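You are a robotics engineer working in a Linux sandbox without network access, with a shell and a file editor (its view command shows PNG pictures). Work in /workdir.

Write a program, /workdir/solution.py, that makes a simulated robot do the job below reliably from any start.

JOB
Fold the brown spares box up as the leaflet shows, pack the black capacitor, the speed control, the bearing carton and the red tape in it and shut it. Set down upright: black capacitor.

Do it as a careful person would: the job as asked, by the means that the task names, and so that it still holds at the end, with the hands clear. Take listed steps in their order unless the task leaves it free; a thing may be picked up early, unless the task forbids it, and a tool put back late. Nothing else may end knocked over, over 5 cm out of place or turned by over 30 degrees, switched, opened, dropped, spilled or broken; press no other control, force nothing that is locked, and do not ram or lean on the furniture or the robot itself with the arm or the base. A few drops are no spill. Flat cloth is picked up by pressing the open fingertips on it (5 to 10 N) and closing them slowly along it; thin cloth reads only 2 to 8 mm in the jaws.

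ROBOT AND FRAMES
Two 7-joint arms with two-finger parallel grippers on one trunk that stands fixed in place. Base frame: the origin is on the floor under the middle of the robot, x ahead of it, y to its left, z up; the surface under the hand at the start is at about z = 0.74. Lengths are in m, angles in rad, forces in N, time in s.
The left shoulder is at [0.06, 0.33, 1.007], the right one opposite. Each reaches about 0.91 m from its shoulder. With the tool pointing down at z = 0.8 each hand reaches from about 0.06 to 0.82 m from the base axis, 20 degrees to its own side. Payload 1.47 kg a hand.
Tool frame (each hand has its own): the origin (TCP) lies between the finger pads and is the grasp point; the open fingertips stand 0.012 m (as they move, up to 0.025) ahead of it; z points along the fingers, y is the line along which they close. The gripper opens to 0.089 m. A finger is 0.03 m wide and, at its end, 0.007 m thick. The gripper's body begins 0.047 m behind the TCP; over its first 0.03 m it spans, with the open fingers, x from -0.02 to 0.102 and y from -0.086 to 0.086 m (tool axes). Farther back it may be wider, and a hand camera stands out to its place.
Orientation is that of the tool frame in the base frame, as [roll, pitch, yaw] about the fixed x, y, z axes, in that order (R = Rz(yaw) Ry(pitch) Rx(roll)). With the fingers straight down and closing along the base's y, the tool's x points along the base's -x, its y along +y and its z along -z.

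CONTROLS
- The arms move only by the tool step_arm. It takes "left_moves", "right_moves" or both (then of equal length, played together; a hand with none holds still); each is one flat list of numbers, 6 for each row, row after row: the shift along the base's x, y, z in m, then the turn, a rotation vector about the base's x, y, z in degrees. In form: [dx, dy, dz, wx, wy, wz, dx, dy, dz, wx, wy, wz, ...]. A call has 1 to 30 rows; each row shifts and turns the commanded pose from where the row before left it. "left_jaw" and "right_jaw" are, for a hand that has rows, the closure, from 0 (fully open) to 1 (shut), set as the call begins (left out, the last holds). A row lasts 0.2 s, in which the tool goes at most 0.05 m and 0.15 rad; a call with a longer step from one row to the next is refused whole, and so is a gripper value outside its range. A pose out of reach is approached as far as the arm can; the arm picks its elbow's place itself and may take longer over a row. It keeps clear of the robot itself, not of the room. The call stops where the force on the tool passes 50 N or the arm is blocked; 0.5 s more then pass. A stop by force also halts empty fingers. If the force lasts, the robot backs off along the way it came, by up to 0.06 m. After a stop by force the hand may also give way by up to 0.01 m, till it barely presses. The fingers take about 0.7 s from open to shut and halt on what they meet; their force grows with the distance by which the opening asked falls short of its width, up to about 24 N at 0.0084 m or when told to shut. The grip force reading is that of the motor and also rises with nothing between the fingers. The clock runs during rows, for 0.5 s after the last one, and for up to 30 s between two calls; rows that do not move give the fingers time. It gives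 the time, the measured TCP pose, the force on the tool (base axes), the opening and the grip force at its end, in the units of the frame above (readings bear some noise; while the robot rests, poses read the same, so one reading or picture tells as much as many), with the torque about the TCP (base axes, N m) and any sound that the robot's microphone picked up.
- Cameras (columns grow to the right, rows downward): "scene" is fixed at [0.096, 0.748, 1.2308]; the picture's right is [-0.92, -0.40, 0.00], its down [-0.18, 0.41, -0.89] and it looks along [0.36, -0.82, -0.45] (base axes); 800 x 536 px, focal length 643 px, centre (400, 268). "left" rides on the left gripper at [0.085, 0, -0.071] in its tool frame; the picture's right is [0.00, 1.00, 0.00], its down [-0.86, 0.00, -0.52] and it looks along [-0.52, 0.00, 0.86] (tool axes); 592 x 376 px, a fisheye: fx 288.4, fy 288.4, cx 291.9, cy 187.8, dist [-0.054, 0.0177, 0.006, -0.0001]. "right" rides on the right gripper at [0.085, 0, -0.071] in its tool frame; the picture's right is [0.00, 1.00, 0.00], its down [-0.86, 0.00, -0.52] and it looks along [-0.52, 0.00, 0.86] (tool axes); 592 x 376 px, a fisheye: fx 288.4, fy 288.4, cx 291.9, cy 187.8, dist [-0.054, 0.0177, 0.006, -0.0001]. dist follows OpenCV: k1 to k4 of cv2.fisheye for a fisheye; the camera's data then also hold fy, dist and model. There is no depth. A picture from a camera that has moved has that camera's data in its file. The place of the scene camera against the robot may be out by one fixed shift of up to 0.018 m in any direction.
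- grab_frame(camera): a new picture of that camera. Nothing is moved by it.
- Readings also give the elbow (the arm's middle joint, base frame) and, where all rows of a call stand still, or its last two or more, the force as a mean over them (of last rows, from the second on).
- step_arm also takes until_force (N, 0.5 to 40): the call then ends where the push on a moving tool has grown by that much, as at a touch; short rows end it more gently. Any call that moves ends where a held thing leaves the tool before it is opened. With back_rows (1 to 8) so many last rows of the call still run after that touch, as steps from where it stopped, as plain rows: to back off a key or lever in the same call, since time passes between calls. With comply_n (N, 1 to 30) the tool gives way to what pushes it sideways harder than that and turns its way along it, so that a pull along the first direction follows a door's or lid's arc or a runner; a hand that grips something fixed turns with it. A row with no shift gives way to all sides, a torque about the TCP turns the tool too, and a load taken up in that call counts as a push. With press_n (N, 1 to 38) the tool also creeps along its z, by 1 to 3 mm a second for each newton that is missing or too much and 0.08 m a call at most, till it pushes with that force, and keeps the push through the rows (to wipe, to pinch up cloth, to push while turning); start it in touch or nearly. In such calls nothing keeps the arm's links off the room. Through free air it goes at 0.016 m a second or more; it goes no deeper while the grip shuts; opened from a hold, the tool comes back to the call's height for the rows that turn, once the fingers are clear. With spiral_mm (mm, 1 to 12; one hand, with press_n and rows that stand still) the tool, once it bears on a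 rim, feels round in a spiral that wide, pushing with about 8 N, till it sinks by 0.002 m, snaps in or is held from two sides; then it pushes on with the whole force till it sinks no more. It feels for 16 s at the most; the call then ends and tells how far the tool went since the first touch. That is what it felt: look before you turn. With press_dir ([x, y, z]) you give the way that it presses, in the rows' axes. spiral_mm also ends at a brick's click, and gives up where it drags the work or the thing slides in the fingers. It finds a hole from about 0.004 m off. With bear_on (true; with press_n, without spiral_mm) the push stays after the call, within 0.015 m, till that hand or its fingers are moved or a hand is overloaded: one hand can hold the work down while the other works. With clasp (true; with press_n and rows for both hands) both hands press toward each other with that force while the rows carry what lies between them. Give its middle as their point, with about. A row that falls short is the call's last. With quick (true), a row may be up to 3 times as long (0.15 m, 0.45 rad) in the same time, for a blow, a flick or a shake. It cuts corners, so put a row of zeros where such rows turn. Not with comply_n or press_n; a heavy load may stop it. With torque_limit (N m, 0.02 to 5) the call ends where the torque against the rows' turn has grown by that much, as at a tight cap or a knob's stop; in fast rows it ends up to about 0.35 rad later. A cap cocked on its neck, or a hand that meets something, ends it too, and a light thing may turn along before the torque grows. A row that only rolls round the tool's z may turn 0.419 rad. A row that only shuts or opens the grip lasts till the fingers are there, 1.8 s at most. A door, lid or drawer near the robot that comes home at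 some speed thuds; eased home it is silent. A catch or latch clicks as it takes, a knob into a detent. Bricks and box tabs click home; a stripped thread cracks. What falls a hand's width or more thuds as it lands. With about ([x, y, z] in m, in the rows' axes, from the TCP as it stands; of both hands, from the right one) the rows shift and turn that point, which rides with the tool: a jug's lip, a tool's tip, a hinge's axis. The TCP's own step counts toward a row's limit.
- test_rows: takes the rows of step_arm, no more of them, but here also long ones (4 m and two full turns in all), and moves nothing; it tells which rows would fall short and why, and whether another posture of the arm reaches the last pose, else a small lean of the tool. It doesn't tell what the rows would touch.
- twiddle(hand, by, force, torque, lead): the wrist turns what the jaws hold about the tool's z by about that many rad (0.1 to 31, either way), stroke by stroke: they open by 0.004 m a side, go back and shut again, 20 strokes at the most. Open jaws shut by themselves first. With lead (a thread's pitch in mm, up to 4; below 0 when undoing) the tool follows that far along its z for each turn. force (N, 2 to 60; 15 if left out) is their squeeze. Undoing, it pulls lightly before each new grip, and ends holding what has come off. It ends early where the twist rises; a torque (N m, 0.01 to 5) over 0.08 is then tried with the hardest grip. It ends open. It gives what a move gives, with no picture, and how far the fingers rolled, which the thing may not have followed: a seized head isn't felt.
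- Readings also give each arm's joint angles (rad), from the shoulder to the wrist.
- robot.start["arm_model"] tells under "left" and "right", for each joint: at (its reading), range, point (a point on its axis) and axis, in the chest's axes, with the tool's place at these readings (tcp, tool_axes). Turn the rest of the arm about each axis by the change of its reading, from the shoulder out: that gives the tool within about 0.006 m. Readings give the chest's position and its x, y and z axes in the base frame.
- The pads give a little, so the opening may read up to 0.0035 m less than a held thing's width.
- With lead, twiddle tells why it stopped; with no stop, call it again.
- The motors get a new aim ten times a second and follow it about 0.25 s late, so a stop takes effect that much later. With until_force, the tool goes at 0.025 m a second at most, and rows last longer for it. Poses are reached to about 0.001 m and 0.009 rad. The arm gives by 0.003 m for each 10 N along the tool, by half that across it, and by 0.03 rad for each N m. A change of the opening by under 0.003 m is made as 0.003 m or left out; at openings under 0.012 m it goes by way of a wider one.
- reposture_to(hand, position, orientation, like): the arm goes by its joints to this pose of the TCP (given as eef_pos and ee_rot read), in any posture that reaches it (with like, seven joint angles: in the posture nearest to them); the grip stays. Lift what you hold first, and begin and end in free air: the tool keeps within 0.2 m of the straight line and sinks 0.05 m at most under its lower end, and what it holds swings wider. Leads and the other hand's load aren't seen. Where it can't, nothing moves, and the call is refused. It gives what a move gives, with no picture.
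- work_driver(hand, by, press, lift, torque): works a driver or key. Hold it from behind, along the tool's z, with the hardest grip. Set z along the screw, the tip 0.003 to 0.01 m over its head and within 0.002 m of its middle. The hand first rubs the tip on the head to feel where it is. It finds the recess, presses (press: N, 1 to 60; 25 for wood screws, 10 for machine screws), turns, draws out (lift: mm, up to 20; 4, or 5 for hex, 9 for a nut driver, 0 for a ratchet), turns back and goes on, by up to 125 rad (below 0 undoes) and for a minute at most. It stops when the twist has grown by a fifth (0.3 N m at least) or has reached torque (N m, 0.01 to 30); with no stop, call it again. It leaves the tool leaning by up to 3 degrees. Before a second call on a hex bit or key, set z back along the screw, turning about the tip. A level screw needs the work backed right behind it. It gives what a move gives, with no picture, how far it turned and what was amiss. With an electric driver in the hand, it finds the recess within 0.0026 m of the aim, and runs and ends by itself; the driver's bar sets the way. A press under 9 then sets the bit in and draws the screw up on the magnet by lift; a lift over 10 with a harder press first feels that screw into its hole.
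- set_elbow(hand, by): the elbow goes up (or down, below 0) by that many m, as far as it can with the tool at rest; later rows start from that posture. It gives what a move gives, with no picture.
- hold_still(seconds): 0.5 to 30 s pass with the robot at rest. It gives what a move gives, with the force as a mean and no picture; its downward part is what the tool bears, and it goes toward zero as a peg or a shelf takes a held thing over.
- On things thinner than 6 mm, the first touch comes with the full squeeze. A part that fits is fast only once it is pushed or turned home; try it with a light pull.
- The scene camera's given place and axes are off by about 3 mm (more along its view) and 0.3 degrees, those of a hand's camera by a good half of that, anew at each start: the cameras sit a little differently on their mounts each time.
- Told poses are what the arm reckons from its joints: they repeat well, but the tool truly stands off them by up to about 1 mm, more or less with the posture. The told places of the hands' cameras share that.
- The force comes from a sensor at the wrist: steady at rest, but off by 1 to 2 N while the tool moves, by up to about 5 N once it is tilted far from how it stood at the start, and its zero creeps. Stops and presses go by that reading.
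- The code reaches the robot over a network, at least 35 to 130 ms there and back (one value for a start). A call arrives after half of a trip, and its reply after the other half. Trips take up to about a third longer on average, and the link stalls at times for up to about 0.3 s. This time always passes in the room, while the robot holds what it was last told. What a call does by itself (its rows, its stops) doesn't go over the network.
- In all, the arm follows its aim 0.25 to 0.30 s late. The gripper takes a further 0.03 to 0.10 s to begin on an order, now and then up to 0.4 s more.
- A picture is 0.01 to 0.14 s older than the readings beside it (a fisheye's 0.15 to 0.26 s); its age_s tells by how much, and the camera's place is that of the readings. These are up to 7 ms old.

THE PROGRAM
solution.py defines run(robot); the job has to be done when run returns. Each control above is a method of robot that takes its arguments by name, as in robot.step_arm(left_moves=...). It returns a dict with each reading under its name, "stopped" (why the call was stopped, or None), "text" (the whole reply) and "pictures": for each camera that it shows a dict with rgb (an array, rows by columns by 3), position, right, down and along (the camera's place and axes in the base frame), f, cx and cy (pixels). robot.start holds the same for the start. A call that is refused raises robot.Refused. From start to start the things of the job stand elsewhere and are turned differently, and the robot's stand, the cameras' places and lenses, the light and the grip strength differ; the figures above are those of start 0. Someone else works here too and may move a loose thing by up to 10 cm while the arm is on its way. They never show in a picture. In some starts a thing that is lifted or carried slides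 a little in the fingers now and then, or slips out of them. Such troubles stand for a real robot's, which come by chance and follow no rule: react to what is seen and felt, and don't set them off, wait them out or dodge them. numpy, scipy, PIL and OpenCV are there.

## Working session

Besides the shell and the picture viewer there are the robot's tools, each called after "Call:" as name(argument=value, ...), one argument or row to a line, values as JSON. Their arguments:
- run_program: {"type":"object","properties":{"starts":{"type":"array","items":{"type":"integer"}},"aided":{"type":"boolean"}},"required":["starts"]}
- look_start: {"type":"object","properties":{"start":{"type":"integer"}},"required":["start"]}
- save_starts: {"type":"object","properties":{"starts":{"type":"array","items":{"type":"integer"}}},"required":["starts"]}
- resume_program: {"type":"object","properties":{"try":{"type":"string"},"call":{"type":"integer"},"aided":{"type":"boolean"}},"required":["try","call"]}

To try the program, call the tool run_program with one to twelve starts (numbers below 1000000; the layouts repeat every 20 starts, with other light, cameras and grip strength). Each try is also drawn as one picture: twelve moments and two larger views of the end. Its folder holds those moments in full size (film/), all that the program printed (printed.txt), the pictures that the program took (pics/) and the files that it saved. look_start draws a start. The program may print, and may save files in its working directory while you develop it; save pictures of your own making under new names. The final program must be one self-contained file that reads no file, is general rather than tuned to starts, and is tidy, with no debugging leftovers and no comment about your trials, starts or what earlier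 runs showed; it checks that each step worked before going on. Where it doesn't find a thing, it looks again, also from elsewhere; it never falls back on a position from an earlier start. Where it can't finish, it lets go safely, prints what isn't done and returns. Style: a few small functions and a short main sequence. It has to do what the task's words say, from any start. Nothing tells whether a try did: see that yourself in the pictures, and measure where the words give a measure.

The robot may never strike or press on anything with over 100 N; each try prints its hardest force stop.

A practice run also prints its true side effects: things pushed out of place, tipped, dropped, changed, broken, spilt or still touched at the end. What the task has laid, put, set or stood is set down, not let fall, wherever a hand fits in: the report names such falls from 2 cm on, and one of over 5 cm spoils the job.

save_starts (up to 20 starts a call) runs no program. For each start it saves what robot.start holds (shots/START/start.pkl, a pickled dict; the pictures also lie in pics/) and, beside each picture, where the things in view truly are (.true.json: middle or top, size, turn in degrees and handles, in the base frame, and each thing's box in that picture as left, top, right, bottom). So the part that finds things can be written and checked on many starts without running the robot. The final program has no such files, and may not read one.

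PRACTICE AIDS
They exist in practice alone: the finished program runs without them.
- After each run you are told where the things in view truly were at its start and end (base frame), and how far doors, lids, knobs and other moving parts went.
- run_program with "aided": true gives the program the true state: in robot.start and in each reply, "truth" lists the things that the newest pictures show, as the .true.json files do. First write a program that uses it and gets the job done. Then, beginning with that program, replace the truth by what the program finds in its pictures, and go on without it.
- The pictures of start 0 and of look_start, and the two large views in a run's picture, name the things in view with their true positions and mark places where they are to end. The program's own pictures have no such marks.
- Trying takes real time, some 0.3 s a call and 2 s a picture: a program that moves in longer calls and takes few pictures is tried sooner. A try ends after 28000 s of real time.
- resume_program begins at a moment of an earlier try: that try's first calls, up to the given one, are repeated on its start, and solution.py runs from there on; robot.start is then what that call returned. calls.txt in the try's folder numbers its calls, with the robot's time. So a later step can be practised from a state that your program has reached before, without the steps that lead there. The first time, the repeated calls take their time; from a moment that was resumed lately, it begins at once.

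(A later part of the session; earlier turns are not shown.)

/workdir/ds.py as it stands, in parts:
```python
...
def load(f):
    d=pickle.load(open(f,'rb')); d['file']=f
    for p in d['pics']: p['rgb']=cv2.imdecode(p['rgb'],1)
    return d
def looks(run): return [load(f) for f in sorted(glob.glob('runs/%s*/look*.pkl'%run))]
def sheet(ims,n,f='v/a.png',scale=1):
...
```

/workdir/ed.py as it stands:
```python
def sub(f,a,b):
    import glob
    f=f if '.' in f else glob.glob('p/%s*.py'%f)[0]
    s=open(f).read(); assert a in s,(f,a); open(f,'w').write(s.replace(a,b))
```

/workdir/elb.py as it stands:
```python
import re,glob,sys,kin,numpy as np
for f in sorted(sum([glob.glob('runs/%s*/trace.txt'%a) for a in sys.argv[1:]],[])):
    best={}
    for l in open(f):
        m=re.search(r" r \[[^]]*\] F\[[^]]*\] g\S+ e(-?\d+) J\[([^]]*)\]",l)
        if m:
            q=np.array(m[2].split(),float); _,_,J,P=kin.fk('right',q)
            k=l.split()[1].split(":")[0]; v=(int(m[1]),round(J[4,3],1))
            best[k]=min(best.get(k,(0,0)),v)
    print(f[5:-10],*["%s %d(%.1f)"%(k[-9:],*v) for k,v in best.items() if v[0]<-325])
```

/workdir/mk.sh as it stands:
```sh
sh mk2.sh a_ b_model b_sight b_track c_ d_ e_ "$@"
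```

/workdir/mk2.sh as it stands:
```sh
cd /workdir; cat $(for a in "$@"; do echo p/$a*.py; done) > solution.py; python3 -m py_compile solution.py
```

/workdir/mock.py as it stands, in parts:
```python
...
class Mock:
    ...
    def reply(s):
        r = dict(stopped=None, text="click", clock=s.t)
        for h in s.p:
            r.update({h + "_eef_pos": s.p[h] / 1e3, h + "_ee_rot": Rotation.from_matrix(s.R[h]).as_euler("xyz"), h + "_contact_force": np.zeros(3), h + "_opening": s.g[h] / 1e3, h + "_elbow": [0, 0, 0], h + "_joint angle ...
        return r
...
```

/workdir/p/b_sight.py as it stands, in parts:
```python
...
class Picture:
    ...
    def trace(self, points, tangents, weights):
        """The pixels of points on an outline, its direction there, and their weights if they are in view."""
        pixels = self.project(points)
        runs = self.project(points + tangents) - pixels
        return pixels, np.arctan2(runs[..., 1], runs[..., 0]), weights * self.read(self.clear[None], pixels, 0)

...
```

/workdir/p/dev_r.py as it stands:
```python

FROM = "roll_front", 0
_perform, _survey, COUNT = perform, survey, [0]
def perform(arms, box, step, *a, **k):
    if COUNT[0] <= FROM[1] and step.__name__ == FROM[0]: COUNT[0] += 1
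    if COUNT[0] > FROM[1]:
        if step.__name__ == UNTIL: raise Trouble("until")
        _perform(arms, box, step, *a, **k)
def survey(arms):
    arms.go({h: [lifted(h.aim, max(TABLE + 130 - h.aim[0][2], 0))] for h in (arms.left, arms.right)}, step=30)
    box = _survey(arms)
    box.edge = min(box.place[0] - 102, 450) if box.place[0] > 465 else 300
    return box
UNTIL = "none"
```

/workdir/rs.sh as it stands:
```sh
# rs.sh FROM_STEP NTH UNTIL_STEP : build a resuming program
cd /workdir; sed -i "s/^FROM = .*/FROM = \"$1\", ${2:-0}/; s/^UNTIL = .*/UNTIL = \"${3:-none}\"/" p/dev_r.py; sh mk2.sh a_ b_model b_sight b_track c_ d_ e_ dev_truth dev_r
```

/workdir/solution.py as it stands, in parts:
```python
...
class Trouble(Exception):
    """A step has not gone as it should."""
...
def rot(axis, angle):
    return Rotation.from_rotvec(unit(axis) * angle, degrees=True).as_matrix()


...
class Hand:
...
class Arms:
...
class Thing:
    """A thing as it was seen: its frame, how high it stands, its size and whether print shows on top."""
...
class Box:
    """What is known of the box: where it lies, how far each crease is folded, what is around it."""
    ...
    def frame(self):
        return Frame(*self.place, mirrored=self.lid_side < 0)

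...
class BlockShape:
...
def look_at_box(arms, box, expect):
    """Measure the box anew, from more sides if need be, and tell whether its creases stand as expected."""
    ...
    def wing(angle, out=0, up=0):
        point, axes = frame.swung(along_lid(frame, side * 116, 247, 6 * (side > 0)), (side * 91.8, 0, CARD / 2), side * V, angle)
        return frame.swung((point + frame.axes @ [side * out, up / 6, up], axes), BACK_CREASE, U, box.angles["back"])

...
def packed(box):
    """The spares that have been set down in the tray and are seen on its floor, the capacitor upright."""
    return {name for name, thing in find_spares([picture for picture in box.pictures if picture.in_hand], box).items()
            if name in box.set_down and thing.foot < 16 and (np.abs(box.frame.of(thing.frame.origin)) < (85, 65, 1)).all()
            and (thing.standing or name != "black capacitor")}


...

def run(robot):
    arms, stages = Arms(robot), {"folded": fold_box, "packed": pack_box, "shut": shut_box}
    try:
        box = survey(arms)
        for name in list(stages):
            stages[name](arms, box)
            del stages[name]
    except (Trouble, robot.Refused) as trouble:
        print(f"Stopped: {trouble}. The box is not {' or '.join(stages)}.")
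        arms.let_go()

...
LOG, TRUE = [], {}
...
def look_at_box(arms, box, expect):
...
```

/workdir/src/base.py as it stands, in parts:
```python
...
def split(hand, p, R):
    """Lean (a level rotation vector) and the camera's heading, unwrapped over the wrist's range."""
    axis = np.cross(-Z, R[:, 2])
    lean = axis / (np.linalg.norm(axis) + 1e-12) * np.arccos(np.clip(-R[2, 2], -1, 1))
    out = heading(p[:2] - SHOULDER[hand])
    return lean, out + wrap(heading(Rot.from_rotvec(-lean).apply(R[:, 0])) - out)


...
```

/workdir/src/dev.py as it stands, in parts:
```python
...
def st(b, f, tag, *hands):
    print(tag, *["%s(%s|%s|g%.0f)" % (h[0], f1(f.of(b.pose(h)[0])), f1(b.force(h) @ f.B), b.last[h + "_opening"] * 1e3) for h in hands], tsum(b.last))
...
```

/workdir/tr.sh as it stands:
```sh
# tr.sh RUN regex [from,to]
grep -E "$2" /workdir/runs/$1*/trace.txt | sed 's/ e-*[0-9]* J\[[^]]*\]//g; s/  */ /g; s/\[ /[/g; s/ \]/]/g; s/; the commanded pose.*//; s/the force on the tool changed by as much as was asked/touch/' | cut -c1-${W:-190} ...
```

Call:
run_program(
  starts=[21,25,26,31],
  aided=true,
)

```text
start 21: the program ran to its end; ended at 994 s after 488 calls; force stops 0; side effects: none; picture: runs/059_start21/film.png
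truly, at the start (base frame, m): brown spares box middle [0.524, 0.255, 0.741], turned -167.0 degrees; black capacitor middle [0.584, -0.19, 0.768], turned -121.0 degrees; brown spares box inside top [0.525, 0.253, 0.743], turned -167.0 degrees; speed control middle [0.621, -0.319, 0.77], turned -132.0 degrees; bearing carton middle [0.67, -0.251, 0.764], turned -118.0 degrees; red tape middle [0.538, -0.26, 0.761], turned -126.0 degrees; brown spares box right back ear middle [0.431, 0.125, 0.741], turned to 0.0 degrees (shut 90.0, open 0.0); brown spares box right lid wing middle [0.464, 0.026, 0.741], turned to 0.0 degrees (shut 90.0, open 0.0); brown spares box back wall middle [0.548, 0.152, 0.741], turned to -0.0 degrees (shut 90.0, open 0.0); brown spares box right side middle [0.407, 0.228, 0.741], turned to 0.0 degrees (shut 90.0, open 0.0); spares board middle [0.605, -0.256, 0.746], turned -126.0 degrees; brown spares box lid middle [0.571, 0.054, 0.741], turned to 0.0 degrees (shut 90.0, open 0.0); brown spares box lid flap middle [0.593, -0.04, 0.741], turned to 0.0 degrees (shut 90.0, open 0.0); brown spares box right front ear middle [0.383, 0.332, 0.741], turned to -0.0 degrees (shut 90.0, open 0.0); brown spares box left back ear middle [0.666, 0.18, 0.741], turned to 0.0 degrees (shut 90.0, open 0.0); brown spares box left lid wing middle [0.679, 0.076, 0.741], turned to 0.0 degrees (shut 90.0, open 0.0)
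truly, at the end (base frame, m): brown spares box middle [0.459, 0.156, 0.741], turned -166.0 degrees; brown spares box inside top [0.46, 0.154, 0.743], turned -166.0 degrees; brown spares box wall top middle [0.44, 0.232, 0.79], turned to 85.7 degrees (shut 90.0, open 0.0); brown spares box front wall middle [0.44, 0.235, 0.766], turned to 89.4 degrees (shut 90.0, open 0.0); brown spares box inner wall middle [0.441, 0.228, 0.766], turned to 93.4 degrees (shut 90.0, open 0.0); brown spares box lid flap middle [0.443, 0.222, 0.763], turned to 98.8 degrees (shut 90.0, open 0.0); brown spares box back wall middle [0.479, 0.077, 0.766], turned to 90.5 degrees (shut 90.0, open 0.0); brown spares box lid middle [0.46, 0.151, 0.786], turned to 92.1 degrees (shut 90.0, open 0.0); brown spares box left lid wing middle [0.55, 0.176, 0.767], turned to 87.8 degrees (shut 90.0, open 0.0); brown spares box left side middle [0.553, 0.179, 0.766], turned to 89.5 degrees (shut 90.0, open 0.0); brown spares box right lid wing middle [0.37, 0.132, 0.767], turned to 87.8 degrees (shut 90.0, open 0.0); brown spares box right side middle [0.365, 0.133, 0.766], turned to 89.5 degrees (shut 90.0, open 0.0); spares board middle [0.605, -0.256, 0.746], turned -126.0 degrees; box leaflet middle [0.809, 0.142, 0.873], turned -92.0 degrees
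truly, parts that move: brown spares box right back ear turns from 90 (shut) to 0 (open) degrees: 0 at the start, -13.2 to 172 on the way, 91.3 at the end; brown spares box right lid wing turns from 90 (shut) to 0 (open) degrees: 0 at the start, -0.1 to 99.5 on the way, 87.8 at the end; brown spares box back wall turns from 90 (shut) to 0 (open) degrees: -0 at the start, -0.5 to 90.6 on the way, 90.5 at the end; brown spares box right side turns from 90 (shut) to 0 (open) degrees: 0 at the start, 0 to 140.9 on the way, 89.5 at the end; brown spares box lid turns from 90 (shut) to 0 (open) degrees: 0 at the start, -1 to 92.1 on the way, 92.1 at the end; brown spares box lid flap turns from 90 (shut) to 0 (open) degrees: 0 at the start, 0 to 172 on the way, 98.8 at the end; brown spares box right front ear turns from 90 (shut) to 0 (open) degrees: -0 at the start, -13.2 to 172 on the way, 89.6 at the end; brown spares box left back ear turns from 90 (shut) to 0 (open) degrees: 0 at the start, -11.5 to 172 on the way, 91.3 at the end

start 25: the program ran to its end; ended at 988 s after 487 calls; force stops 0; side effects: none; picture: runs/059_start25/film.png
truly, at the start (base frame, m): brown spares box middle [0.473, 0.209, 0.741], turned 164.0 degrees; black capacitor middle [0.57, -0.35, 0.768], turned -30.0 degrees; brown spares box inside top [0.473, 0.207, 0.743], turned 164.0 degrees; speed control middle [0.699, -0.313, 0.77], turned -41.0 degrees; bearing carton middle [0.631, -0.264, 0.764], turned -27.0 degrees; red tape middle [0.64, -0.396, 0.761], turned -35.0 degrees; brown spares box back wall middle [0.444, 0.107, 0.741], turned to -0.0 degrees (shut 90.0, open 0.0); brown spares box right back ear middle [0.328, 0.141, 0.741], turned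 to 0.0 degrees (shut 90.0, open 0.0); brown spares box lid middle [0.416, 0.011, 0.741], turned to -0.0 degrees (shut 90.0, open 0.0); brown spares box right side middle [0.357, 0.242, 0.741], turned to -0.0 degrees (shut 90.0, open 0.0); brown spares box left back ear middle [0.56, 0.075, 0.741], turned to 0.0 degrees (shut 90.0, open 0.0); brown spares box left side middle [0.589, 0.176, 0.741], turned to 0.0 degrees (shut 90.0, open 0.0); brown spares box right lid wing middle [0.309, 0.038, 0.741], turned to 0.0 degrees (shut 90.0, open 0.0); brown spares box left lid wing middle [0.522, -0.023, 0.741], turned to 0.0 degrees (shut 90.0, open 0.0); brown spares box front wall middle [0.503, 0.311, 0.741], turned to -0.0 degrees (shut 90.0, open 0.0); brown spares box wall top middle [0.51, 0.337, 0.741], turned to -0.0 degrees (shut 90.0, open 0.0)
truly, at the end (base frame, m): brown spares box middle [0.459, 0.154, 0.741], turned -168.0 degrees; brown spares box inside top [0.459, 0.152, 0.743], turned -168.0 degrees; brown spares box wall top middle [0.442, 0.231, 0.79], turned to 85.7 degrees (shut 90.0, open 0.0); brown spares box front wall middle [0.442, 0.234, 0.766], turned to 89.4 degrees (shut 90.0, open 0.0); brown spares box inner wall middle [0.443, 0.227, 0.766], turned to 93.4 degrees (shut 90.0, open 0.0); brown spares box back wall middle [0.476, 0.075, 0.766], turned to 90.6 degrees (shut 90.0, open 0.0); brown spares box lid middle [0.46, 0.15, 0.786], turned to 92.1 degrees (shut 90.0, open 0.0); brown spares box left lid wing middle [0.55, 0.172, 0.767], turned to 87.8 degrees (shut 90.0, open 0.0); brown spares box left side middle [0.553, 0.175, 0.766], turned to 89.7 degrees (shut 90.0, open 0.0); brown spares box right side middle [0.365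, 0.133, 0.766], turned to 89.6 degrees (shut 90.0, open 0.0); box leaflet middle [0.809, 0.137, 0.873], turned -99.0 degrees; spares board middle [0.636, -0.329, 0.746], turned -35.0 degrees
truly, parts that move: brown spares box back wall turns from 90 (shut) to 0 (open) degrees: -0 at the start, -0.3 to 90.7 on the way, 90.6 at the end; brown spares box right back ear turns from 90 (shut) to 0 (open) degrees: 0 at the start, -10.9 to 172 on the way, 92.9 at the end; brown spares box lid turns from 90 (shut) to 0 (open) degrees: -0 at the start, -1 to 92.1 on the way, 92.1 at the end; brown spares box right side turns from 90 (shut) to 0 (open) degrees: -0 at the start, -0 to 139.8 on the way, 89.6 at the end; brown spares box left back ear turns from 90 (shut) to 0 (open) degrees: 0 at the start, -13.5 to 172 on the way, 94.5 at the end; brown spares box left side turns from 90 (shut) to 0 (open) degrees: 0 at the start, -0.1 to 141 on the way, 89.7 at the end; brown spares box right lid wing turns from 90 (shut) to 0 (open) degrees: 0 at the start, 0 to 98.2 on the way, 87.8 at the end; brown spares box left lid wing turns from 90 (shut) to 0 (open) degrees: 0 at the start, 0 to 101.9 on the way, 87.8 at the end

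start 26: the program ran to its end; ended at 990 s after 495 calls; force stops 0; side effects: none; picture: runs/059_start26/film.png
truly, at the start (base frame, m): brown spares box middle [0.601, 0.2, 0.741], turned -156.0 degrees; black capacitor middle [0.569, -0.375, 0.768], turned -13.0 degrees; brown spares box inside top [0.601, 0.199, 0.743], turned -156.0 degrees; speed control middle [0.682, -0.301, 0.77], turned -24.0 degrees; bearing carton middle [0.602, -0.275, 0.764], turned -10.0 degrees; red tape middle [0.65, -0.398, 0.761], turned -18.0 degrees; brown spares box right side middle [0.491, 0.151, 0.741], turned to 0.0 degrees (shut 90.0, open 0.0); brown spares box right back ear middle [0.534, 0.055, 0.741], turned to 0.0 degrees (shut 90.0, open 0.0); brown spares box right front ear middle [0.447, 0.249, 0.741], turned to -0.0 degrees (shut 90.0, open 0.0); spares board middle [0.626, -0.336, 0.746], turned -18.0 degrees; brown spares box right lid wing middle [0.586, -0.036, 0.741], turned to 0.0 degrees (shut 90.0, open 0.0); brown spares box back wall middle [0.644, 0.104, 0.741], turned to -0.0 degrees (shut 90.0, open 0.0); brown spares box front wall middle [0.557, 0.297, 0.741], turned to -0.0 degrees (shut 90.0, open 0.0); brown spares box wall top middle [0.546, 0.322, 0.741], turned to -0.0 degrees (shut 90.0, open 0.0); brown spares box lid middle [0.685, 0.012, 0.741], turned to 0.0 degrees (shut 90.0, open 0.0)
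truly, at the end (base frame, m): brown spares box middle [0.542, 0.157, 0.741], turned -166.0 degrees; brown spares box inside top [0.542, 0.155, 0.743], turned -166.0 degrees; brown spares box wall top middle [0.523, 0.233, 0.79], turned to 84.3 degrees (shut 90.0, open 0.0); brown spares box front wall middle [0.522, 0.236, 0.766], turned to 89.4 degrees (shut 90.0, open 0.0); brown spares box inner wall middle [0.524, 0.229, 0.767], turned to 94.8 degrees (shut 90.0, open 0.0); brown spares box lid flap middle [0.526, 0.223, 0.763], turned to 98.7 degrees (shut 90.0, open 0.0); brown spares box back wall middle [0.561, 0.078, 0.766], turned to 90.6 degrees (shut 90.0, open 0.0); brown spares box lid middle [0.543, 0.152, 0.786], turned to 92.1 degrees (shut 90.0, open 0.0); brown spares box left lid wing middle [0.632, 0.177, 0.767], turned to 87.8 degrees (shut 90.0, open 0.0); brown spares box left side middle [0.636, 0.18, 0.766], turned to 89.6 degrees (shut 90.0, open 0.0); brown spares box right lid wing middle [0.452, 0.132, 0.767], turned to 87.8 degrees (shut 90.0, open 0.0); brown spares box right side middle [0.448, 0.134, 0.766], turned to 89.6 degrees (shut 90.0, open 0.0); spares board middle [0.626, -0.336, 0.746], turned -18.0 degrees
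truly, parts that move: brown spares box right side turns from 90 (shut) to 0 (open) degrees: 0 at the start, 0 to 138.5 on the way, 89.6 at the end; brown spares box right back ear turns from 90 (shut) to 0 (open) degrees: 0 at the start, -8.2 to 172 on the way, 92.8 at the end; brown spares box right front ear turns from 90 (shut) to 0 (open) degrees: -0 at the start, -8.2 to 172 on the way, 89.6 at the end; brown spares box right lid wing turns from 90 (shut) to 0 (open) degrees: 0 at the start, 0 to 98.4 on the way, 87.8 at the end; brown spares box back wall turns from 90 (shut) to 0 (open) degrees: -0 at the start, -0.2 to 90.6 on the way, 90.6 at the end; brown spares box front wall turns from 90 (shut) to 0 (open) degrees: -0 at the start, -0 to 90.5 on the way, 89.4 at the end; brown spares box wall top turns from 90 (shut) to 0 (open) degrees: -0 at the start, -0 to 97.5 on the way, 84.3 at the end; brown spares box lid turns from 90 (shut) to 0 (open) degrees: 0 at the start, -1.5 to 92.1 on the way, 92.1 at the end

start 31: the program ran to its end; ended at 1045 s after 519 calls; force stops 0; side effects: none; picture: runs/059_start31/film.png
truly, at the start (base frame, m): brown spares box middle [0.555, 0.196, 0.741], turned -171.0 degrees; black capacitor middle [0.724, -0.333, 0.768], turned 83.0 degrees; brown spares box inside top [0.555, 0.194, 0.743], turned -171.0 degrees; speed control middle [0.639, -0.229, 0.77], turned 72.0 degrees; bearing carton middle [0.621, -0.311, 0.764], turned 86.0 degrees; red tape middle [0.739, -0.25, 0.761], turned 78.0 degrees; brown spares box right back ear middle [0.453, 0.072, 0.741], turned to 0.0 degrees (shut 90.0, open 0.0); brown spares box right side middle [0.436, 0.176, 0.741], turned to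 0.0 degrees (shut 90.0, open 0.0); brown spares box back wall middle [0.572, 0.091, 0.741], turned to -0.0 degrees (shut 90.0, open 0.0); brown spares box right lid wing middle [0.48, -0.029, 0.741], turned to 0.0 degrees (shut 90.0, open 0.0); brown spares box right front ear middle [0.418, 0.282, 0.741], turned to -0.0 degrees (shut 90.0, open 0.0); spares board middle [0.679, -0.28, 0.746], turned 78.0 degrees; brown spares box lid middle [0.588, -0.008, 0.741], turned to 0.0 degrees (shut 90.0, open 0.0); brown spares box front wall middle [0.537, 0.3, 0.741], turned to -0.0 degrees (shut 90.0, open 0.0); brown spares box wall top middle [0.533, 0.327, 0.741], turned to -0.0 degrees (shut 90.0, open 0.0); brown spares box lid flap middle [0.604, -0.103, 0.741], turned to 0.0 degrees (shut 90.0, open 0.0)
truly, at the end (base frame, m): brown spares box middle [0.494, 0.155, 0.741], turned -167.0 degrees; brown spares box inside top [0.494, 0.153, 0.743], turned -167.0 degrees; brown spares box wall top middle [0.476, 0.231, 0.79], turned to 85.3 degrees (shut 90.0, open 0.0); brown spares box front wall middle [0.476, 0.235, 0.766], turned to 89.4 degrees (shut 90.0, open 0.0); brown spares box inner wall middle [0.477, 0.228, 0.766], turned to 93.8 degrees (shut 90.0, open 0.0); brown spares box lid flap middle [0.479, 0.221, 0.763], turned to 99.1 degrees (shut 90.0, open 0.0); brown spares box back wall middle [0.511, 0.075, 0.766], turned to 90.6 degrees (shut 90.0, open 0.0); brown spares box lid middle [0.495, 0.15, 0.786], turned to 92.1 degrees (shut 90.0, open 0.0); brown spares box left lid wing middle [0.585, 0.173, 0.767], turned to 87.8 degrees (shut 90.0, open 0.0); brown spares box left side middle [0.588, 0.176, 0.766], turned to 89.7 degrees (shut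 90.0, open 0.0); brown spares box right lid wing middle [0.404, 0.132, 0.767], turned to 87.8 degrees (shut 90.0, open 0.0); brown spares box right side middle [0.399, 0.133, 0.766], turned to 89.6 degrees (shut 90.0, open 0.0); spares board middle [0.679, -0.28, 0.746], turned 78.0 degrees; box leaflet middle [0.867, 0.058, 0.873], turned -87.0 degrees
truly, parts that move: brown spares box right back ear turns from 90 (shut) to 0 (open) degrees: 0 at the start, -8.2 to 172 on the way, 92.9 at the end; brown spares box right side turns from 90 (shut) to 0 (open) degrees: 0 at the start, 0 to 138.5 on the way, 89.6 at the end; brown spares box back wall turns from 90 (shut) to 0 (open) degrees: -0 at the start, -0.1 to 90.7 on the way, 90.6 at the end; brown spares box right lid wing turns from 90 (shut) to 0 (open) degrees: 0 at the start, -0.2 to 96.4 on the way, 87.8 at the end; brown spares box right front ear turns from 90 (shut) to 0 (open) degrees: -0 at the start, -8.2 to 172 on the way, 89.6 at the end; brown spares box lid turns from 90 (shut) to 0 (open) degrees: 0 at the start, -1.1 to 92.1 on the way, 92.1 at the end; brown spares box front wall turns from 90 (shut) to 0 (open) degrees: -0 at the start, -0 to 90.5 on the way, 89.4 at the end; brown spares box wall top turns from 90 (shut) to 0 (open) degrees: -0 at the start, -0 to 97.6 on the way, 85.3 at the end
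pack: the bearing carton is no longer where it was
```

```bash
cd /workdir; python3 elb.py 059; W=150 sh tr.sh 051_start4 "pack" | head -40; grep -h "se_back" runs/059*/looks.txt | awk '{print $6}' | tr '\n' ' '
```

```text
059_start21 ok_at_box -394(0.7) aise_back -349(1.0) fold_wing -394(0.7) pack -363(1.0) uck_wings -346(0.6)
059_start25 ok_at_box -371(0.7) aise_back -335(0.9) fold_wing -371(0.7) pack -366(1.0) uck_wings -333(0.6)
059_start26 ok_at_box -343(0.9) aise_back -328(1.0) fold_wing -345(1.0) fold_flap -326(1.0) pack -342(1.0)
059_start31 ok_at_box -374(0.8) aise_back -332(1.0) fold_wing -374(0.8) pack -365(1.0)
524 pack:672 l [481. 449.4 239.3] F[0. -0.2 -0.2] g0.0 
525 pack:673 r [583.1 -88.5 190.3] F[-0.2 -0.1 0.6] g88.8 
526 pack:675 r [569.9 -227.1 170.1] F[-0.2 -0.1 0.9] g88.8 
529 pack:679 r [663.8 -206.3 71.9] F[0. 0. 0.6] g66.8 
530 pack:685 r [662.6 -206.2 20.1] F[-0.3 0.1 1.] g66.8 
532 pack:686 r [662.4 -206.1 20.1] F[-0.3 -0.1 0.6] g44.9 
534 pack:689 r [646.1 -120.8 76.5] F[-0.3 -0.7 0.5] g0.0 stopped in row 5 (right hand): the held thing left the tool
543 pack:672 l [480.9 450.9 239.5] F[-0.1 0. -0.4] g0.0 
545 pack:675 r [554.5 -167.5 170.4] F[-0.1 -0.2 0.2] g0.0 
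547 pack:679 r [572. -159.9 65.5] F[0.1 -0.2 0.7] g75.6 
549 pack:685 r [572.2 -162.4 14.9] F[-0.2 0. 0.4] g75.6 
551 pack:686 r [572.2 -162.3 15.] F[-0.3 -0.3 0.7] g52.0 
553 pack:689 r [523.5 85.5 70.2] F[0.1 -0.3 0.3] g0.0 stopped in row 9 (right hand): the held thing left the tool
563 pack:672 l [480.7 450.5 240.2] F[-0.2 0.2 -0.5] g0.0 
564 pack:675 r [557.6 -177.7 169.7] F[0. -0.2 0.3] g0.0 
567 pack:679 r [700.4 -131.1 70.3] F[-0.2 -0.4 0.1] g61.9 
568 pack:685 r [699.8 -130.6 19.4] F[0.5 -0.4 0.4] g61.9 
570 pack:686 r [699.6 -130.8 19.1] F[0.1 -0.4 0.3] g40.0 
573 pack:689 r [596.4 159.3 25.5] F[0.1 -0.3 -0.4] g40.0 
575 pack:690 r [597.1 159.5 10.1] F[0.3 0.3 0.6] g40.0 stopped in row 6 (right hand): touch
576 pack:691 r [596.6 159.8 10.2] F[0.2 -0.4 0.3] g54.4 
577 pack:692 r [596.5 159.3 74.1] F[-0.3 -0.2 0.] g54.0 
585 pack:672 l [480.3 450.5 240.] F[0.1 0.3 -0.4] g0.0 
586 pack:675 r [535.8 -118.2 170.7] F[-0.1 -0.1 0.5] g54.4 
589 pack:679 r [606. -84.9 70.] F[0. -0.1 0.4] g42.4 
591 pack:685 r [605.9 -84.2 17.4] F[0.3 0.1 0.5] g42.4 
592 pack:686 r [605.6 -84.2 17.2] F[0.2 -0.3 0.6] g19.9 
594 pack:689 r [516.2 136.6 24.5] F[0.4 0.1 0.7] g19.9 
596 pack:690 r [516.7 135.3 8.2] F[-0.1 -0.1 0.9] g19.9 stopped in row 6 (right hand): touch
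597 pack:691 r [516.7 135.3 8.2] F[0. -0.3 0.6] g34.0 
599 pack:692 r [515.8 136.2 73.9] F[0.1 -0.4 0.7] g34.0 
ba31/32 ba8/9 ba31/31 ba9/10 ba30/31 ba9/10 ba31/32 ba9/10 
```

```bash
cd /workdir && cat > jt.py <<'EOF'
import re,sys,glob
for l in open(glob.glob('runs/%s*/trace.txt'%sys.argv[1])[0]):
    m=re.search(r" r (\[[^]]*\]) F\[[^]]*\] g\S+ (e-?\d+ J\[[^]]*\])",l); t=int(l.split()[0])
    if m and re.search(sys.argv[2],l.split()[1]) and (len(sys.argv)<4 or int(sys.argv[3])<=t<=int(sys.argv[4])): print(*l.split()[:2],*" ".join(m.groups()).split())
EOF
python3 jt.py 059_start21 "fold_wing"; python3 jt.py 059_start31 "pack" | head -8;  python3 jt.py 059_start31 "pack" | grep "e-3[4-9]"
```

```text
508 fold_wing:1072 [282. 1.4 87.6] e-342 J[ 1.1 -0.2 -0.4 2.9 2.1 0.7 -1.2]
509 fold_wing:1073 [323.6 -0.2 86.9] e-316 J[ 1. -0.1 -0.4 2.8 2. 0.8 -1.2]
510 fold_wing:1074 [323.5 -0.3 87.1] e-318 J[ 1. -0.1 -0.4 2.8 1.9 0.8 -1.2]
514 fold_wing:1075 [341.3 12.4 107.2] e-320 J[ 1. -0.1 -0.4 2.7 1.7 0.7 0.4]
517 fold_wing:1076 [314.4 44.3 196.6] e-394 J[ 1.1 -0.4 -0.3 2.7 1.6 0.4 -0.3]
537 fold_wing:1072 [597.3 5.8 87.5] e-281 J[ 0.2 0.6 0.1 1.8 1.3 1. -0.7]
538 fold_wing:1073 [555.3 5.2 86.1] e-283 J[ 0.2 0.5 0.1 2. 1.4 1. -0.8]
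539 fold_wing:1074 [555.7 5.6 86.6] e-284 J[ 0.2 0.5 0.1 2. 1.4 1. -0.8]
542 fold_wing:1075 [536.4 16.6 106.2] e-290 J[ 0.2 0.4 0.2 2. 1.4 0.9 -2.1]
545 fold_wing:1076 [562.9 50.2 196.9] e-281 J[ 0.3 0.4 0.1 1.9 1.3 1. -0.8]
661 pack:1217 [ 574.9 -114.9 190. ] e-296 J[ 0.6 0.1 -0.1 2.1 -0.2 0.6 0.6]
663 pack:1217 [ 574.7 -227. 189.4] e-324 J[ 0.4 -0. -0.2 2.3 -0.2 0.6 0.3]
672 pack:1223 [ 639.7 -226. 79.4] e-289 J[ 0.3 0.5 -0.1 1.8 0.3 0.8 -1.3]
674 pack:1223 [ 639.2 -226.5 55.9] e-288 J[ 0.3 0.5 -0.1 1.8 0.3 0.8 -1.3]
677 pack:1223 [ 639.2 -226.7 13.4] e-287 J[ 0.2 0.6 -0.1 1.8 0.3 0.7 -1.3]
679 pack:1223 [ 639. -226.3 13.9] e-285 J[ 0.2 0.6 -0.1 1.8 0.3 0.7 -1.3]
684 pack:1223 [517.2 174.9 29.3] e-151 J[ 0.8 0.8 0. 1.3 0.1 0.9 -0.8]
686 pack:1223 [517.2 175. 4.9] e-147 J[ 0.8 0.9 0. 1.3 0.1 0.8 -0.8]
727 pack:1223 [ 740.8 -248.6 79.2] e-344 J[-0.1 0.8 0.3 1.3 -0.2 0.9 -0.4]
729 pack:1223 [ 741.2 -248. 55.2] e-344 J[-0.1 0.8 0.3 1.3 -0.2 0.9 -0.4]
732 pack:1223 [ 741.2 -247.8 13.3] e-348 J[-0.1 0.9 0.3 1.3 -0.3 0.8 -0.4]
734 pack:1223 [ 741.6 -247.8 13.8] e-348 J[-0.1 0.9 0.3 1.3 -0.3 0.8 -0.4]
872 pack:1223 [ 725.3 -330.6 81.5] e-362 J[-0.2 0.8 0.2 1.2 0. 1.1 -1.5]
875 pack:1223 [ 724.1 -331. 58.3] e-364 J[-0.2 0.8 0.2 1.3 0. 1. -1.5]
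878 pack:1223 [ 724.2 -331.3 16.2] e-365 J[-0.2 0.9 0.2 1.3 0. 1. -1.5]
879 pack:1223 [ 724.2 -331.3 16.5] e-365 J[-0.2 0.9 0.2 1.3 0. 1. -1.5]
```

```bash
cd /workdir && python3 - <<'EOF'
from ed import sub
sub('c_','wing(20, 10, 110)','wing(20, -30, 95)')
sub('b_model','("white", [(45, 45, 24)])','("white", [(45, 45, 24), (45, 34, 45)])')
EOF
cat > rs.py <<'EOF'
"""rs.py RUN TIME TEST : build solution.py that resumes at the last box look before TIME and runs p/TEST.py's test(arms, box)"""
import sys,glob,pickle,os,numpy as np
run=glob.glob('runs/%s*'%sys.argv[1])[0]; T=float(sys.argv[2])
L=[pickle.load(open(f,'rb')) for f in sorted(glob.glob(run+'/look*.pkl'))]
k=max(i for i,d in enumerate(L) if d['t']<=T and len(d['pics'])==3); st=L[k+1]['state']
call=max(int(l.split()[0]) for l in open(run+'/calls.txt') if l[0].isdigit() and float(l.split()[1])<=L[k]['t']+.06)
open('p/dev_r.py','w').write('''
def run(robot):
    import traceback
    arms = Arms(robot); arms.mounts[:] = %r; arms.clicks = %d
    box = Box(arms, np.array(%r), %r); box.angles.update(%r); box.board = Thing("board", %r, (170, 200, 12))
    try:
        look_at_box(arms, box, {})
        test(arms, box)
    except Exception as e: print("FAIL", repr(e)[:200], *["%%s:%%d" %% (f.name, f.lineno) for f in traceback.extract_tb(e.__traceback__)][2:])
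'''%(L[k]['mounts'].tolist(),2*(st['angles']['inner']>60),list(map(float,st['place'])),float(st['edge']),{a:float(b) for a,b in st['angles'].items()},list(map(float,st['board']))))
os.system('sh mk.sh dev_truth dev_r '+sys.argv[3]); print(run,L[k]['tag'],L[k]['t'],'call',call)
EOF
cat > p/dev_drop.py <<'EOF'

FAULTS = [(0.15, (50, 0))]
_go = Hand.go
def go(self, *poses, **options):
    if options.get("step") == 28 and FAULTS:
        fault = FAULTS.pop(0)
        if fault:
            share, (rx, ry) = fault
            axes = poses[0][1] @ rot(X, rx) @ rot(Y, ry)
            at = lambda s: (poses[0][0] + s * (poses[1][0] - poses[0][0]), axes)
            _go(self, poses[0], at(share), step=28)
            _go(self, at(share + 0.1 * (rx == ry == 0)), gap=80, step=10)
            _go(self, self.aim, gap=0)
            raise Trouble("dropped on purpose")
    return _go(self, *poses, **options)
Hand.go = go
_carry = carry
def carry(arms, box, thing, yaw, tilt, goal, clear):
    t = TRUE[thing.name]
    print("%d" % arms.reply["clock"], thing.name[-4:], thing.size, int(thing.lettered), "%.0f,%.0f y%.0f f%.0f" % (*thing.frame.origin[:2], thing.frame.yaw, thing.foot), "true", t["centre"], t["yaw"], t.get("tilt"), "grip %.0f %.0f" % (yaw, tilt))
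    _carry(arms, box, thing, yaw, tilt, goal, clear)
def test(arms, box):
    name = "black capacitor"
    perform(arms, box, pack, name, expect={"back": (-5, 25)}, done=lambda: name in packed(box), tries=9)
EOF
grep se_back runs/059_start21/looks.txt; python3 rs.py 059_start21 630 dev_drop
```

```text
494 se_back 436,225,-89 e-1,1,0.0 s879 ba31/32
628 se_back 436,229,-90 e-1,1,-0.1 s879 ba8/9
runs/059_start21 raise_back 628.0 call 325
```

Call:
resume_program(
  try="059_start21",
  call=325,
  aided=true,
)

```text
start 21: the program ran to its end; ended at 633 s after 7 calls; force stops 0; side effects: none; picture: runs/060_start21/film.png
truly, at the start (base frame, m): brown spares box middle [0.524, 0.255, 0.741], turned -167.0 degrees; black capacitor middle [0.584, -0.19, 0.768], turned -121.0 degrees; brown spares box inside top [0.525, 0.253, 0.743], turned -167.0 degrees; speed control middle [0.621, -0.319, 0.77], turned -132.0 degrees; bearing carton middle [0.67, -0.251, 0.764], turned -118.0 degrees; red tape middle [0.538, -0.26, 0.761], turned -126.0 degrees; brown spares box right back ear middle [0.431, 0.125, 0.741], turned to 0.0 degrees (shut 90.0, open 0.0); brown spares box right lid wing middle [0.464, 0.026, 0.741], turned to 0.0 degrees (shut 90.0, open 0.0); brown spares box back wall middle [0.548, 0.152, 0.741], turned to -0.0 degrees (shut 90.0, open 0.0); brown spares box right side middle [0.407, 0.228, 0.741], turned to 0.0 degrees (shut 90.0, open 0.0); spares board middle [0.605, -0.256, 0.746], turned -126.0 degrees; brown spares box lid middle [0.571, 0.054, 0.741], turned to 0.0 degrees (shut 90.0, open 0.0); brown spares box lid flap middle [0.593, -0.04, 0.741], turned to 0.0 degrees (shut 90.0, open 0.0); brown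 spares box right front ear middle [0.383, 0.332, 0.741], turned to -0.0 degrees (shut 90.0, open 0.0); brown spares box left back ear middle [0.666, 0.18, 0.741], turned to 0.0 degrees (shut 90.0, open 0.0); brown spares box left lid wing middle [0.679, 0.076, 0.741], turned to 0.0 degrees (shut 90.0, open 0.0)
truly, at the end (base frame, m): brown spares box middle [0.437, 0.228, 0.741], turned 180.0 degrees; black capacitor middle [0.584, -0.19, 0.768], turned -121.0 degrees; brown spares box inside top [0.437, 0.226, 0.743], turned 180.0 degrees; speed control middle [0.621, -0.319, 0.77], turned -132.0 degrees; bearing carton middle [0.67, -0.251, 0.764], turned -118.0 degrees; red tape middle [0.538, -0.26, 0.761], turned -126.0 degrees; brown spares box wall top middle [0.437, 0.307, 0.79], turned to 85.4 degrees (shut 90.0, open 0.0); brown spares box lid flap middle [0.436, -0.046, 0.791], turned to 99.0 degrees (shut 90.0, open 0.0); brown spares box left lid wing middle [0.543, 0.022, 0.772], turned to 36.5 degrees (shut 90.0, open 0.0); brown spares box lid middle [0.436, 0.023, 0.761], turned to -0.8 degrees (shut 90.0, open 0.0); brown spares box front wall middle [0.437, 0.31, 0.766], turned to 89.4 degrees (shut 90.0, open 0.0); brown spares box inner wall middle [0.437, 0.303, 0.766], turned to 93.7 degrees (shut 90.0, open 0.0); brown spares box left front ear middle [0.504, 0.306, 0.766], turned to 89.6 degrees (shut 90.0, open 0.0); brown spares box left back ear middle [0.506, 0.152, 0.766], turned to 94.6 degrees (shut 90.0, open 0.0); brown spares box right lid wing middle [0.329, 0.022, 0.772], turned to 35.3 degrees (shut 90.0, open 0.0); brown spares box back wall middle [0.436, 0.123, 0.745], turned to 9.4 degrees (shut 90.0, open 0.0)
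truly, parts that move: brown spares box right back ear turns from 90 (shut) to 0 (open) degrees: 0 at the start, -13.2 to 172 on the way, 93.2 at the end; brown spares box right lid wing turns from 90 (shut) to 0 (open) degrees: 0 at the start, -0.1 to 75.2 on the way, 35.3 at the end; brown spares box back wall turns from 90 (shut) to 0 (open) degrees: -0 at the start, -0.5 to 32.5 on the way, 9.4 at the end; brown spares box right side turns from 90 (shut) to 0 (open) degrees: 0 at the start, 0 to 140.9 on the way, 89 at the end; brown spares box lid turns from 90 (shut) to 0 (open) degrees: 0 at the start, -1 to 13.3 on the way, -0.8 at the end; brown spares box lid flap turns from 90 (shut) to 0 (open) degrees: 0 at the start, 0 to 172 on the way, 99 at the end; brown spares box right front ear turns from 90 (shut) to 0 (open) degrees: -0 at the start, -13.2 to 172 on the way, 89.6 at the end; brown spares box left back ear turns from 90 (shut) to 0 (open) degrees: 0 at the start, -11.5 to 172 on the way, 94.6 at the end
FAIL IndexError('list index out of range') caller:1341
```

```bash
cd /workdir && python3 - <<'EOF'
from ed import sub
sub('dev_truth','else names[-2]','else names[-2:][0]')
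EOF
python3 rs.py 059_start21 630 dev_drop
```

```text
runs/059_start21 raise_back 628.0 call 325
```

Call:
resume_program(
  try="059_start21",
  call=325,
  aided=true,
)

```text
start 21: the program ran to its end; ended at 1049 s after 217 calls; force stops 0; side effects: none; picture: runs/061_start21/film.png
truly, at the start (base frame, m): brown spares box middle [0.524, 0.255, 0.741], turned -167.0 degrees; black capacitor middle [0.584, -0.19, 0.768], turned -121.0 degrees; brown spares box inside top [0.525, 0.253, 0.743], turned -167.0 degrees; speed control middle [0.621, -0.319, 0.77], turned -132.0 degrees; bearing carton middle [0.67, -0.251, 0.764], turned -118.0 degrees; red tape middle [0.538, -0.26, 0.761], turned -126.0 degrees; brown spares box right back ear middle [0.431, 0.125, 0.741], turned to 0.0 degrees (shut 90.0, open 0.0); brown spares box right lid wing middle [0.464, 0.026, 0.741], turned to 0.0 degrees (shut 90.0, open 0.0); brown spares box back wall middle [0.548, 0.152, 0.741], turned to -0.0 degrees (shut 90.0, open 0.0); brown spares box right side middle [0.407, 0.228, 0.741], turned to 0.0 degrees (shut 90.0, open 0.0); spares board middle [0.605, -0.256, 0.746], turned -126.0 degrees; brown spares box lid middle [0.571, 0.054, 0.741], turned to 0.0 degrees (shut 90.0, open 0.0); brown spares box lid flap middle [0.593, -0.04, 0.741], turned to 0.0 degrees (shut 90.0, open 0.0); brown spares box right front ear middle [0.383, 0.332, 0.741], turned to -0.0 degrees (shut 90.0, open 0.0); brown spares box left back ear middle [0.666, 0.18, 0.741], turned to 0.0 degrees (shut 90.0, open 0.0); brown spares box left lid wing middle [0.679, 0.076, 0.741], turned to 0.0 degrees (shut 90.0, open 0.0)
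truly, at the end (base frame, m): brown spares box middle [0.435, 0.234, 0.741], turned -180.0 degrees; black capacitor middle [0.604, -0.257, 0.762], turned -167.0 degrees; brown spares box inside top [0.435, 0.233, 0.743], turned -180.0 degrees; speed control middle [0.621, -0.322, 0.77], turned -132.0 degrees; bearing carton middle [0.67, -0.251, 0.764], turned -118.0 degrees; red tape middle [0.542, -0.259, 0.761], turned -126.0 degrees; brown spares box wall top middle [0.435, 0.313, 0.79], turned to 85.4 degrees (shut 90.0, open 0.0); brown spares box lid flap middle [0.437, -0.042, 0.783], turned to 99.0 degrees (shut 90.0, open 0.0); brown spares box left lid wing middle [0.543, 0.028, 0.767], turned to 36.5 degrees (shut 90.0, open 0.0); brown spares box lid middle [0.437, 0.029, 0.756], turned to -1.3 degrees (shut 90.0, open 0.0); brown spares box front wall middle [0.435, 0.316, 0.766], turned to 89.4 degrees (shut 90.0, open 0.0); brown spares box left front ear middle [0.502, 0.313, 0.766], turned to 89.6 degrees (shut 90.0, open 0.0); brown spares box inner wall middle [0.435, 0.309, 0.766], turned to 93.7 degrees (shut 90.0, open 0.0); brown spares box left back ear middle [0.506, 0.159, 0.766], turned to 94.6 degrees (shut 90.0, open 0.0); brown spares box right lid wing middle [0.33, 0.026, 0.767], turned to 35.3 degrees (shut 90.0, open 0.0); brown spares box back wall middle [0.436, 0.129, 0.745], turned to 7.4 degrees (shut 90.0, open 0.0)
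truly, parts that move: brown spares box right back ear turns from 90 (shut) to 0 (open) degrees: 0 at the start, 0 to 93.2 on the way, 93.2 at the end; brown spares box right lid wing turns from 90 (shut) to 0 (open) degrees: 0 at the start, 0 to 35.3 on the way, 35.3 at the end; brown spares box back wall turns from 90 (shut) to 0 (open) degrees: -0 at the start, -0 to 9.4 on the way, 7.4 at the end; brown spares box right side turns from 90 (shut) to 0 (open) degrees: 0 at the start, 0 to 89 on the way, 89 at the end; brown spares box lid turns from 90 (shut) to 0 (open) degrees: 0 at the start, -1.3 to 0 on the way, -1.3 at the end; brown spares box lid flap turns from 90 (shut) to 0 (open) degrees: 0 at the start, 0 to 99 on the way, 99 at the end; brown spares box right front ear turns from 90 (shut) to 0 (open) degrees: -0 at the start, -0 to 89.6 on the way, 89.6 at the end; brown spares box left back ear turns from 90 (shut) to 0 (open) degrees: 0 at the start, 0 to 94.6 on the way, 94.6 at the end
650 itor (47, 20, 30) 1 583,-189 y61 f8 true [0.584, -0.19, 0.768] -121.0 0 grip 61 8
pack: dropped on purpose
700 itor (47, 30, 20) 0 475,-87 y28 f-2 true [0.475, -0.088, 0.75] -153.0 90 grip 28 8
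748 itor (47, 30, 20) 0 603,-256 y14 f10 true [0.604, -0.257, 0.762] -167.0 90 grip -76 46
pack: no room for the fingers beside the black capacitor
794 itor (47, 30, 20) 0 604,-256 y13 f10 true [0.604, -0.257, 0.762] -167.0 90 grip -77 46
pack: no room for the fingers beside the black capacitor
840 itor (47, 30, 20) 0 603,-256 y14 f9 true [0.604, -0.257, 0.762] -167.0 90 grip -76 46
pack: no room for the fingers beside the black capacitor
886 itor (47, 30, 20) 0 603,-256 y14 f9 true [0.604, -0.257, 0.762] -167.0 90 grip -76 46
pack: no room for the fingers beside the black capacitor
930 itor (47, 30, 20) 0 603,-256 y13 f9 true [0.604, -0.257, 0.762] -167.0 90 grip -77 46
pack: no room for the fingers beside the black capacitor
977 itor (47, 30, 20) 0 603,-256 y13 f9 true [0.604, -0.257, 0.762] -167.0 90 grip -77 46
pack: no room for the fingers beside the black capacitor
1022 itor (47, 30, 20) 0 603,-256 y13 f10 true [0.604, -0.257, 0.762] -167.0 90 grip -77 46
pack: no room for the fingers beside the black capacitor
FAIL Trouble('could not pack') perform:1248
```

```bash
cd /workdir && grep -E "pack|let_go" runs/061_start21/trace.txt | sed 's/  */ /g' | cut -c1-230 | sed -n 5,42p
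```

```text
657 pack:1223 r [ 584.7 -187.2 79.7] F[-0.1 0.2 0.2] g41.7 e-284 J[ 0.4 0.3 -0.2 2. 0.2 0.7 -1. ] RFE90
659 pack:1223 r [ 583.8 -187.7 55.7] F[-0.1 0.2 0.2] g41.7 e-281 J[ 0.4 0.4 -0.1 2. 0.3 0.7 -1. ] 
662 pack:1223 r [ 583.1 -188. 13.9] F[-0.1 0.2 0.4] g41.7 e-276 J[ 0.3 0.5 -0.1 2. 0.3 0.6 -1.1] 
663 pack:1223 r [ 583.6 -187.8 15.1] F[0.2 0.5 2.7] g20.1 e-276 J[ 0.3 0.5 -0.1 2. 0.3 0.6 -1.1] capa583,-189,28,-118,0
666 pack:1223 r [ 555. -120.8 95.9] F[-0.3 0.7 0.1] g20.1 e-304 J[ 0.1 1. 0.1 1.1 0.5 1.8 -1.1] capa563,-127,103,-112,49
667 pack:1223 r [ 554.9 -120.7 95.5] F[0. 0.7 0.4] g80.1 e-303 J[ 0.1 1. 0.1 1.1 0.5 1.8 -1.1] capa475,-88,10,-153,90
669 pack:1223 r [ 554.9 -120.7 95.5] F[-0.1 0.6 0.5] g0.0 e-303 J[ 0.1 1. 0.1 1.1 0.5 1.8 -1.1] 
670 let_go:266 r [ 554.9 -120.8 95.5] F[-0.1 0.7 0.5] g0.0 e-303 J[ 0.1 1. 0.1 1.1 0.5 1.8 -1.1] 
672 let_go:267 r [ 592.1 -146.9 133.7] F[-0.3 1.1 0.9] g0.0 e-316 J[-0. 1.3 0.3 0.4 0.3 2.1 -0.9] 
686 pack:1216 l [470.9 379.6 240.4] F[0.5 0. 0. ] g0.0 e309 J[-0.3 -0.3 0.2 2.3 0.1 1. -0.2] 
688 pack:1216 l [479.4 508. 239.7] F[-0.1 -0.1 0. ] g0.0 e332 J[-0.4 -0.2 -0. 2.2 0.1 1. -0.5] 
696 pack:1217 r [ 566.3 -185.4 189.7] F[-0.1 0.3 0.3] g0.0 e-316 J[ 0.5 -0. -0.2 2.2 -0.2 0.6 0.4] 
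698 pack:1217 r [ 565.6 -296. 190.4] F[0.3 0.3 0.5] g0.0 e-337 J[ 0.4 -0.1 -0.3 2.3 -0.1 0.6 0.1] RS89
706 pack:1221 r [476.4 -85.6 67.3] F[0. 0.1 0.2] g52.0 e-283 J[ 0.5 0.2 0.1 2.3 -0. 0.5 0.1] 
709 pack:1221 r [477. -85.7 45.1] F[ 0. -0.2 0.2] g52.0 e-276 J[ 0.5 0.2 0.1 2.3 -0.1 0.5 0.1] 
712 pack:1221 r [476.9 -85.8 3.7] F[-0.1 -0.1 0.2] g52.0 e-263 J[ 0.5 0.3 0.1 2.3 -0.1 0.3 0.1] BW7 box435,234,10,-180,6
713 pack:1221 r [476.7 -85.8 3.7] F[-0.1 0. 0.4] g32.0 e-263 J[ 0.5 0.3 0.1 2.3 -0.1 0.3 0.1] box435,234,1,-180,0
717 pack:1221 r [ 606.5 -256.4 39.9] F[0.1 0.1 0.1] g32.0 e-301 J[ 0.2 0.4 -0.1 2.1 0.1 0.5 -0.1] capa604,-257,46,-167,90
719 pack:1221 r [ 606.4 -256.1 15.7] F[-0.3 -0.2 1.1] g32.0 e-300 J[ 0.2 0.5 -0.1 2.1 0.1 0.5 -0.1] stopped in row 8 (right hand): the force on the tool changed by as much as was asked; the commanded pose now lies on the row's lin
720 pack:1221 r [ 606.3 -256.1 15.7] F[ 0.1 -0.1 0.2] g44.0 e-299 J[ 0.2 0.5 -0.1 2.1 0.1 0.5 -0.1] cont621,-322,30,-132,0
721 pack:1221 r [ 606.8 -256.9 95.2] F[0.1 0. 0.5] g44.0 e-308 J[ 0.2 0.3 -0.1 2. 0.1 0.7 -0.1] 
736 pack:1216 l [469.6 380.3 239.5] F[ 0.2 0.1 -0.1] g0.0 e310 J[-0.3 -0.3 0.1 2.3 0.1 1. -0.2] 
737 pack:1216 l [479.6 516.4 240.2] F[-0.1 -0.1 -0.1] g0.0 e335 J[-0.4 -0.2 -0.1 2.1 0.1 1. -0.5] 
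745 pack:1217 r [ 559.1 -144.6 190.3] F[-0.2 0.2 0.2] g0.0 e-307 J[ 0.4 0. 0. 2.1 -0.2 0.7 0.5] 
748 pack:1217 r [ 560.5 -255.5 189.7] F[ 0.1 0.1 -0.3] g0.0 e-327 J[ 0.3 -0.1 -0.1 2.3 -0.1 0.7 0.2] 
757 pack:1221 r [ 603.4 -254.9 88.3] F[ 0.2 -0.3 0.5] g69.2 e-233 J[ 0.5 0.5 -0.1 1.8 -0.8 1.2 2.2] 
759 pack:1221 r [ 603.3 -256. 63.4] F[ 0.2 -0.4 0.2] g69.2 e-227 J[ 0.5 0.6 -0.1 1.8 -0.8 1.1 2.3] 
761 pack:1221 r [ 603.8 -255. 37.9] F[-0.1 -0.5 0.7] g69.2 e-222 J[ 0.5 0.6 -0.1 1.8 -0.8 1.1 2.3] stopped in row 9 (right hand): the force on the tool changed by as much as was asked; the commanded pose now lies on the row's line
762 let_go:266 r [ 603.8 -255. 37.9] F[ 0.2 -0.4 0. ] g88.7 e-222 J[ 0.5 0.6 -0.1 1.8 -0.8 1.1 2.3] 
764 let_go:267 r [ 593.1 -212.9 78.8] F[ 0.1 -0.5 0.1] g88.7 e-216 J[ 0.6 0.6 -0.1 1.7 -0.8 1.2 2.3] 
781 pack:1216 l [469.9 385. 239.8] F[0.2 0.3 0.1] g0.0 e313 J[-0.3 -0.3 0.1 2.3 0.1 1. -0.2] 
783 pack:1216 l [481. 514.1 240.9] F[ 0.1 0.1 -0.3] g0.0 e335 J[-0.4 -0.2 -0.1 2.1 0.1 1. -0.5] 
791 pack:1217 r [ 560. -143.9 189.3] F[-0.1 0.2 0.2] g0.0 e-307 J[ 0.3 0. 0.1 2.1 -0.2 0.7 0.5] 
793 pack:1217 r [ 560.6 -255.2 191.4] F[0.1 0.4 0.3] g0.0 e-324 J[ 0.2 -0.1 -0. 2.3 -0.1 0.7 0.2] 
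802 pack:1221 r [ 603.6 -254.7 87. ] F[ 0.1 -0.3 0.2] g69.2 e-240 J[ 0.5 0.6 -0. 1.8 -0.8 1.2 2.3] 
805 pack:1221 r [ 603. -256. 63.4] F[-0.7 0. -0.2] g69.2 e-236 J[ 0.5 0.6 -0. 1.8 -0.8 1.2 2.3] 
807 pack:1221 r [ 603.6 -255.9 38. ] F[ 0.2 -0.7 0.8] g69.2 e-229 J[ 0.5 0.6 -0. 1.8 -0.9 1.1 2.3] stopped in row 9 (right hand): the force on the tool changed by as much as was asked; the commanded pose now lies on the row's line
808 let_go:266 r [ 603.5 -255.8 38. ] F[ 0.1 -0.5 0. ] g88.7 e-229 J[ 0.5 0.6 -0.1 1.8 -0.9 1.1 2.3] 
```

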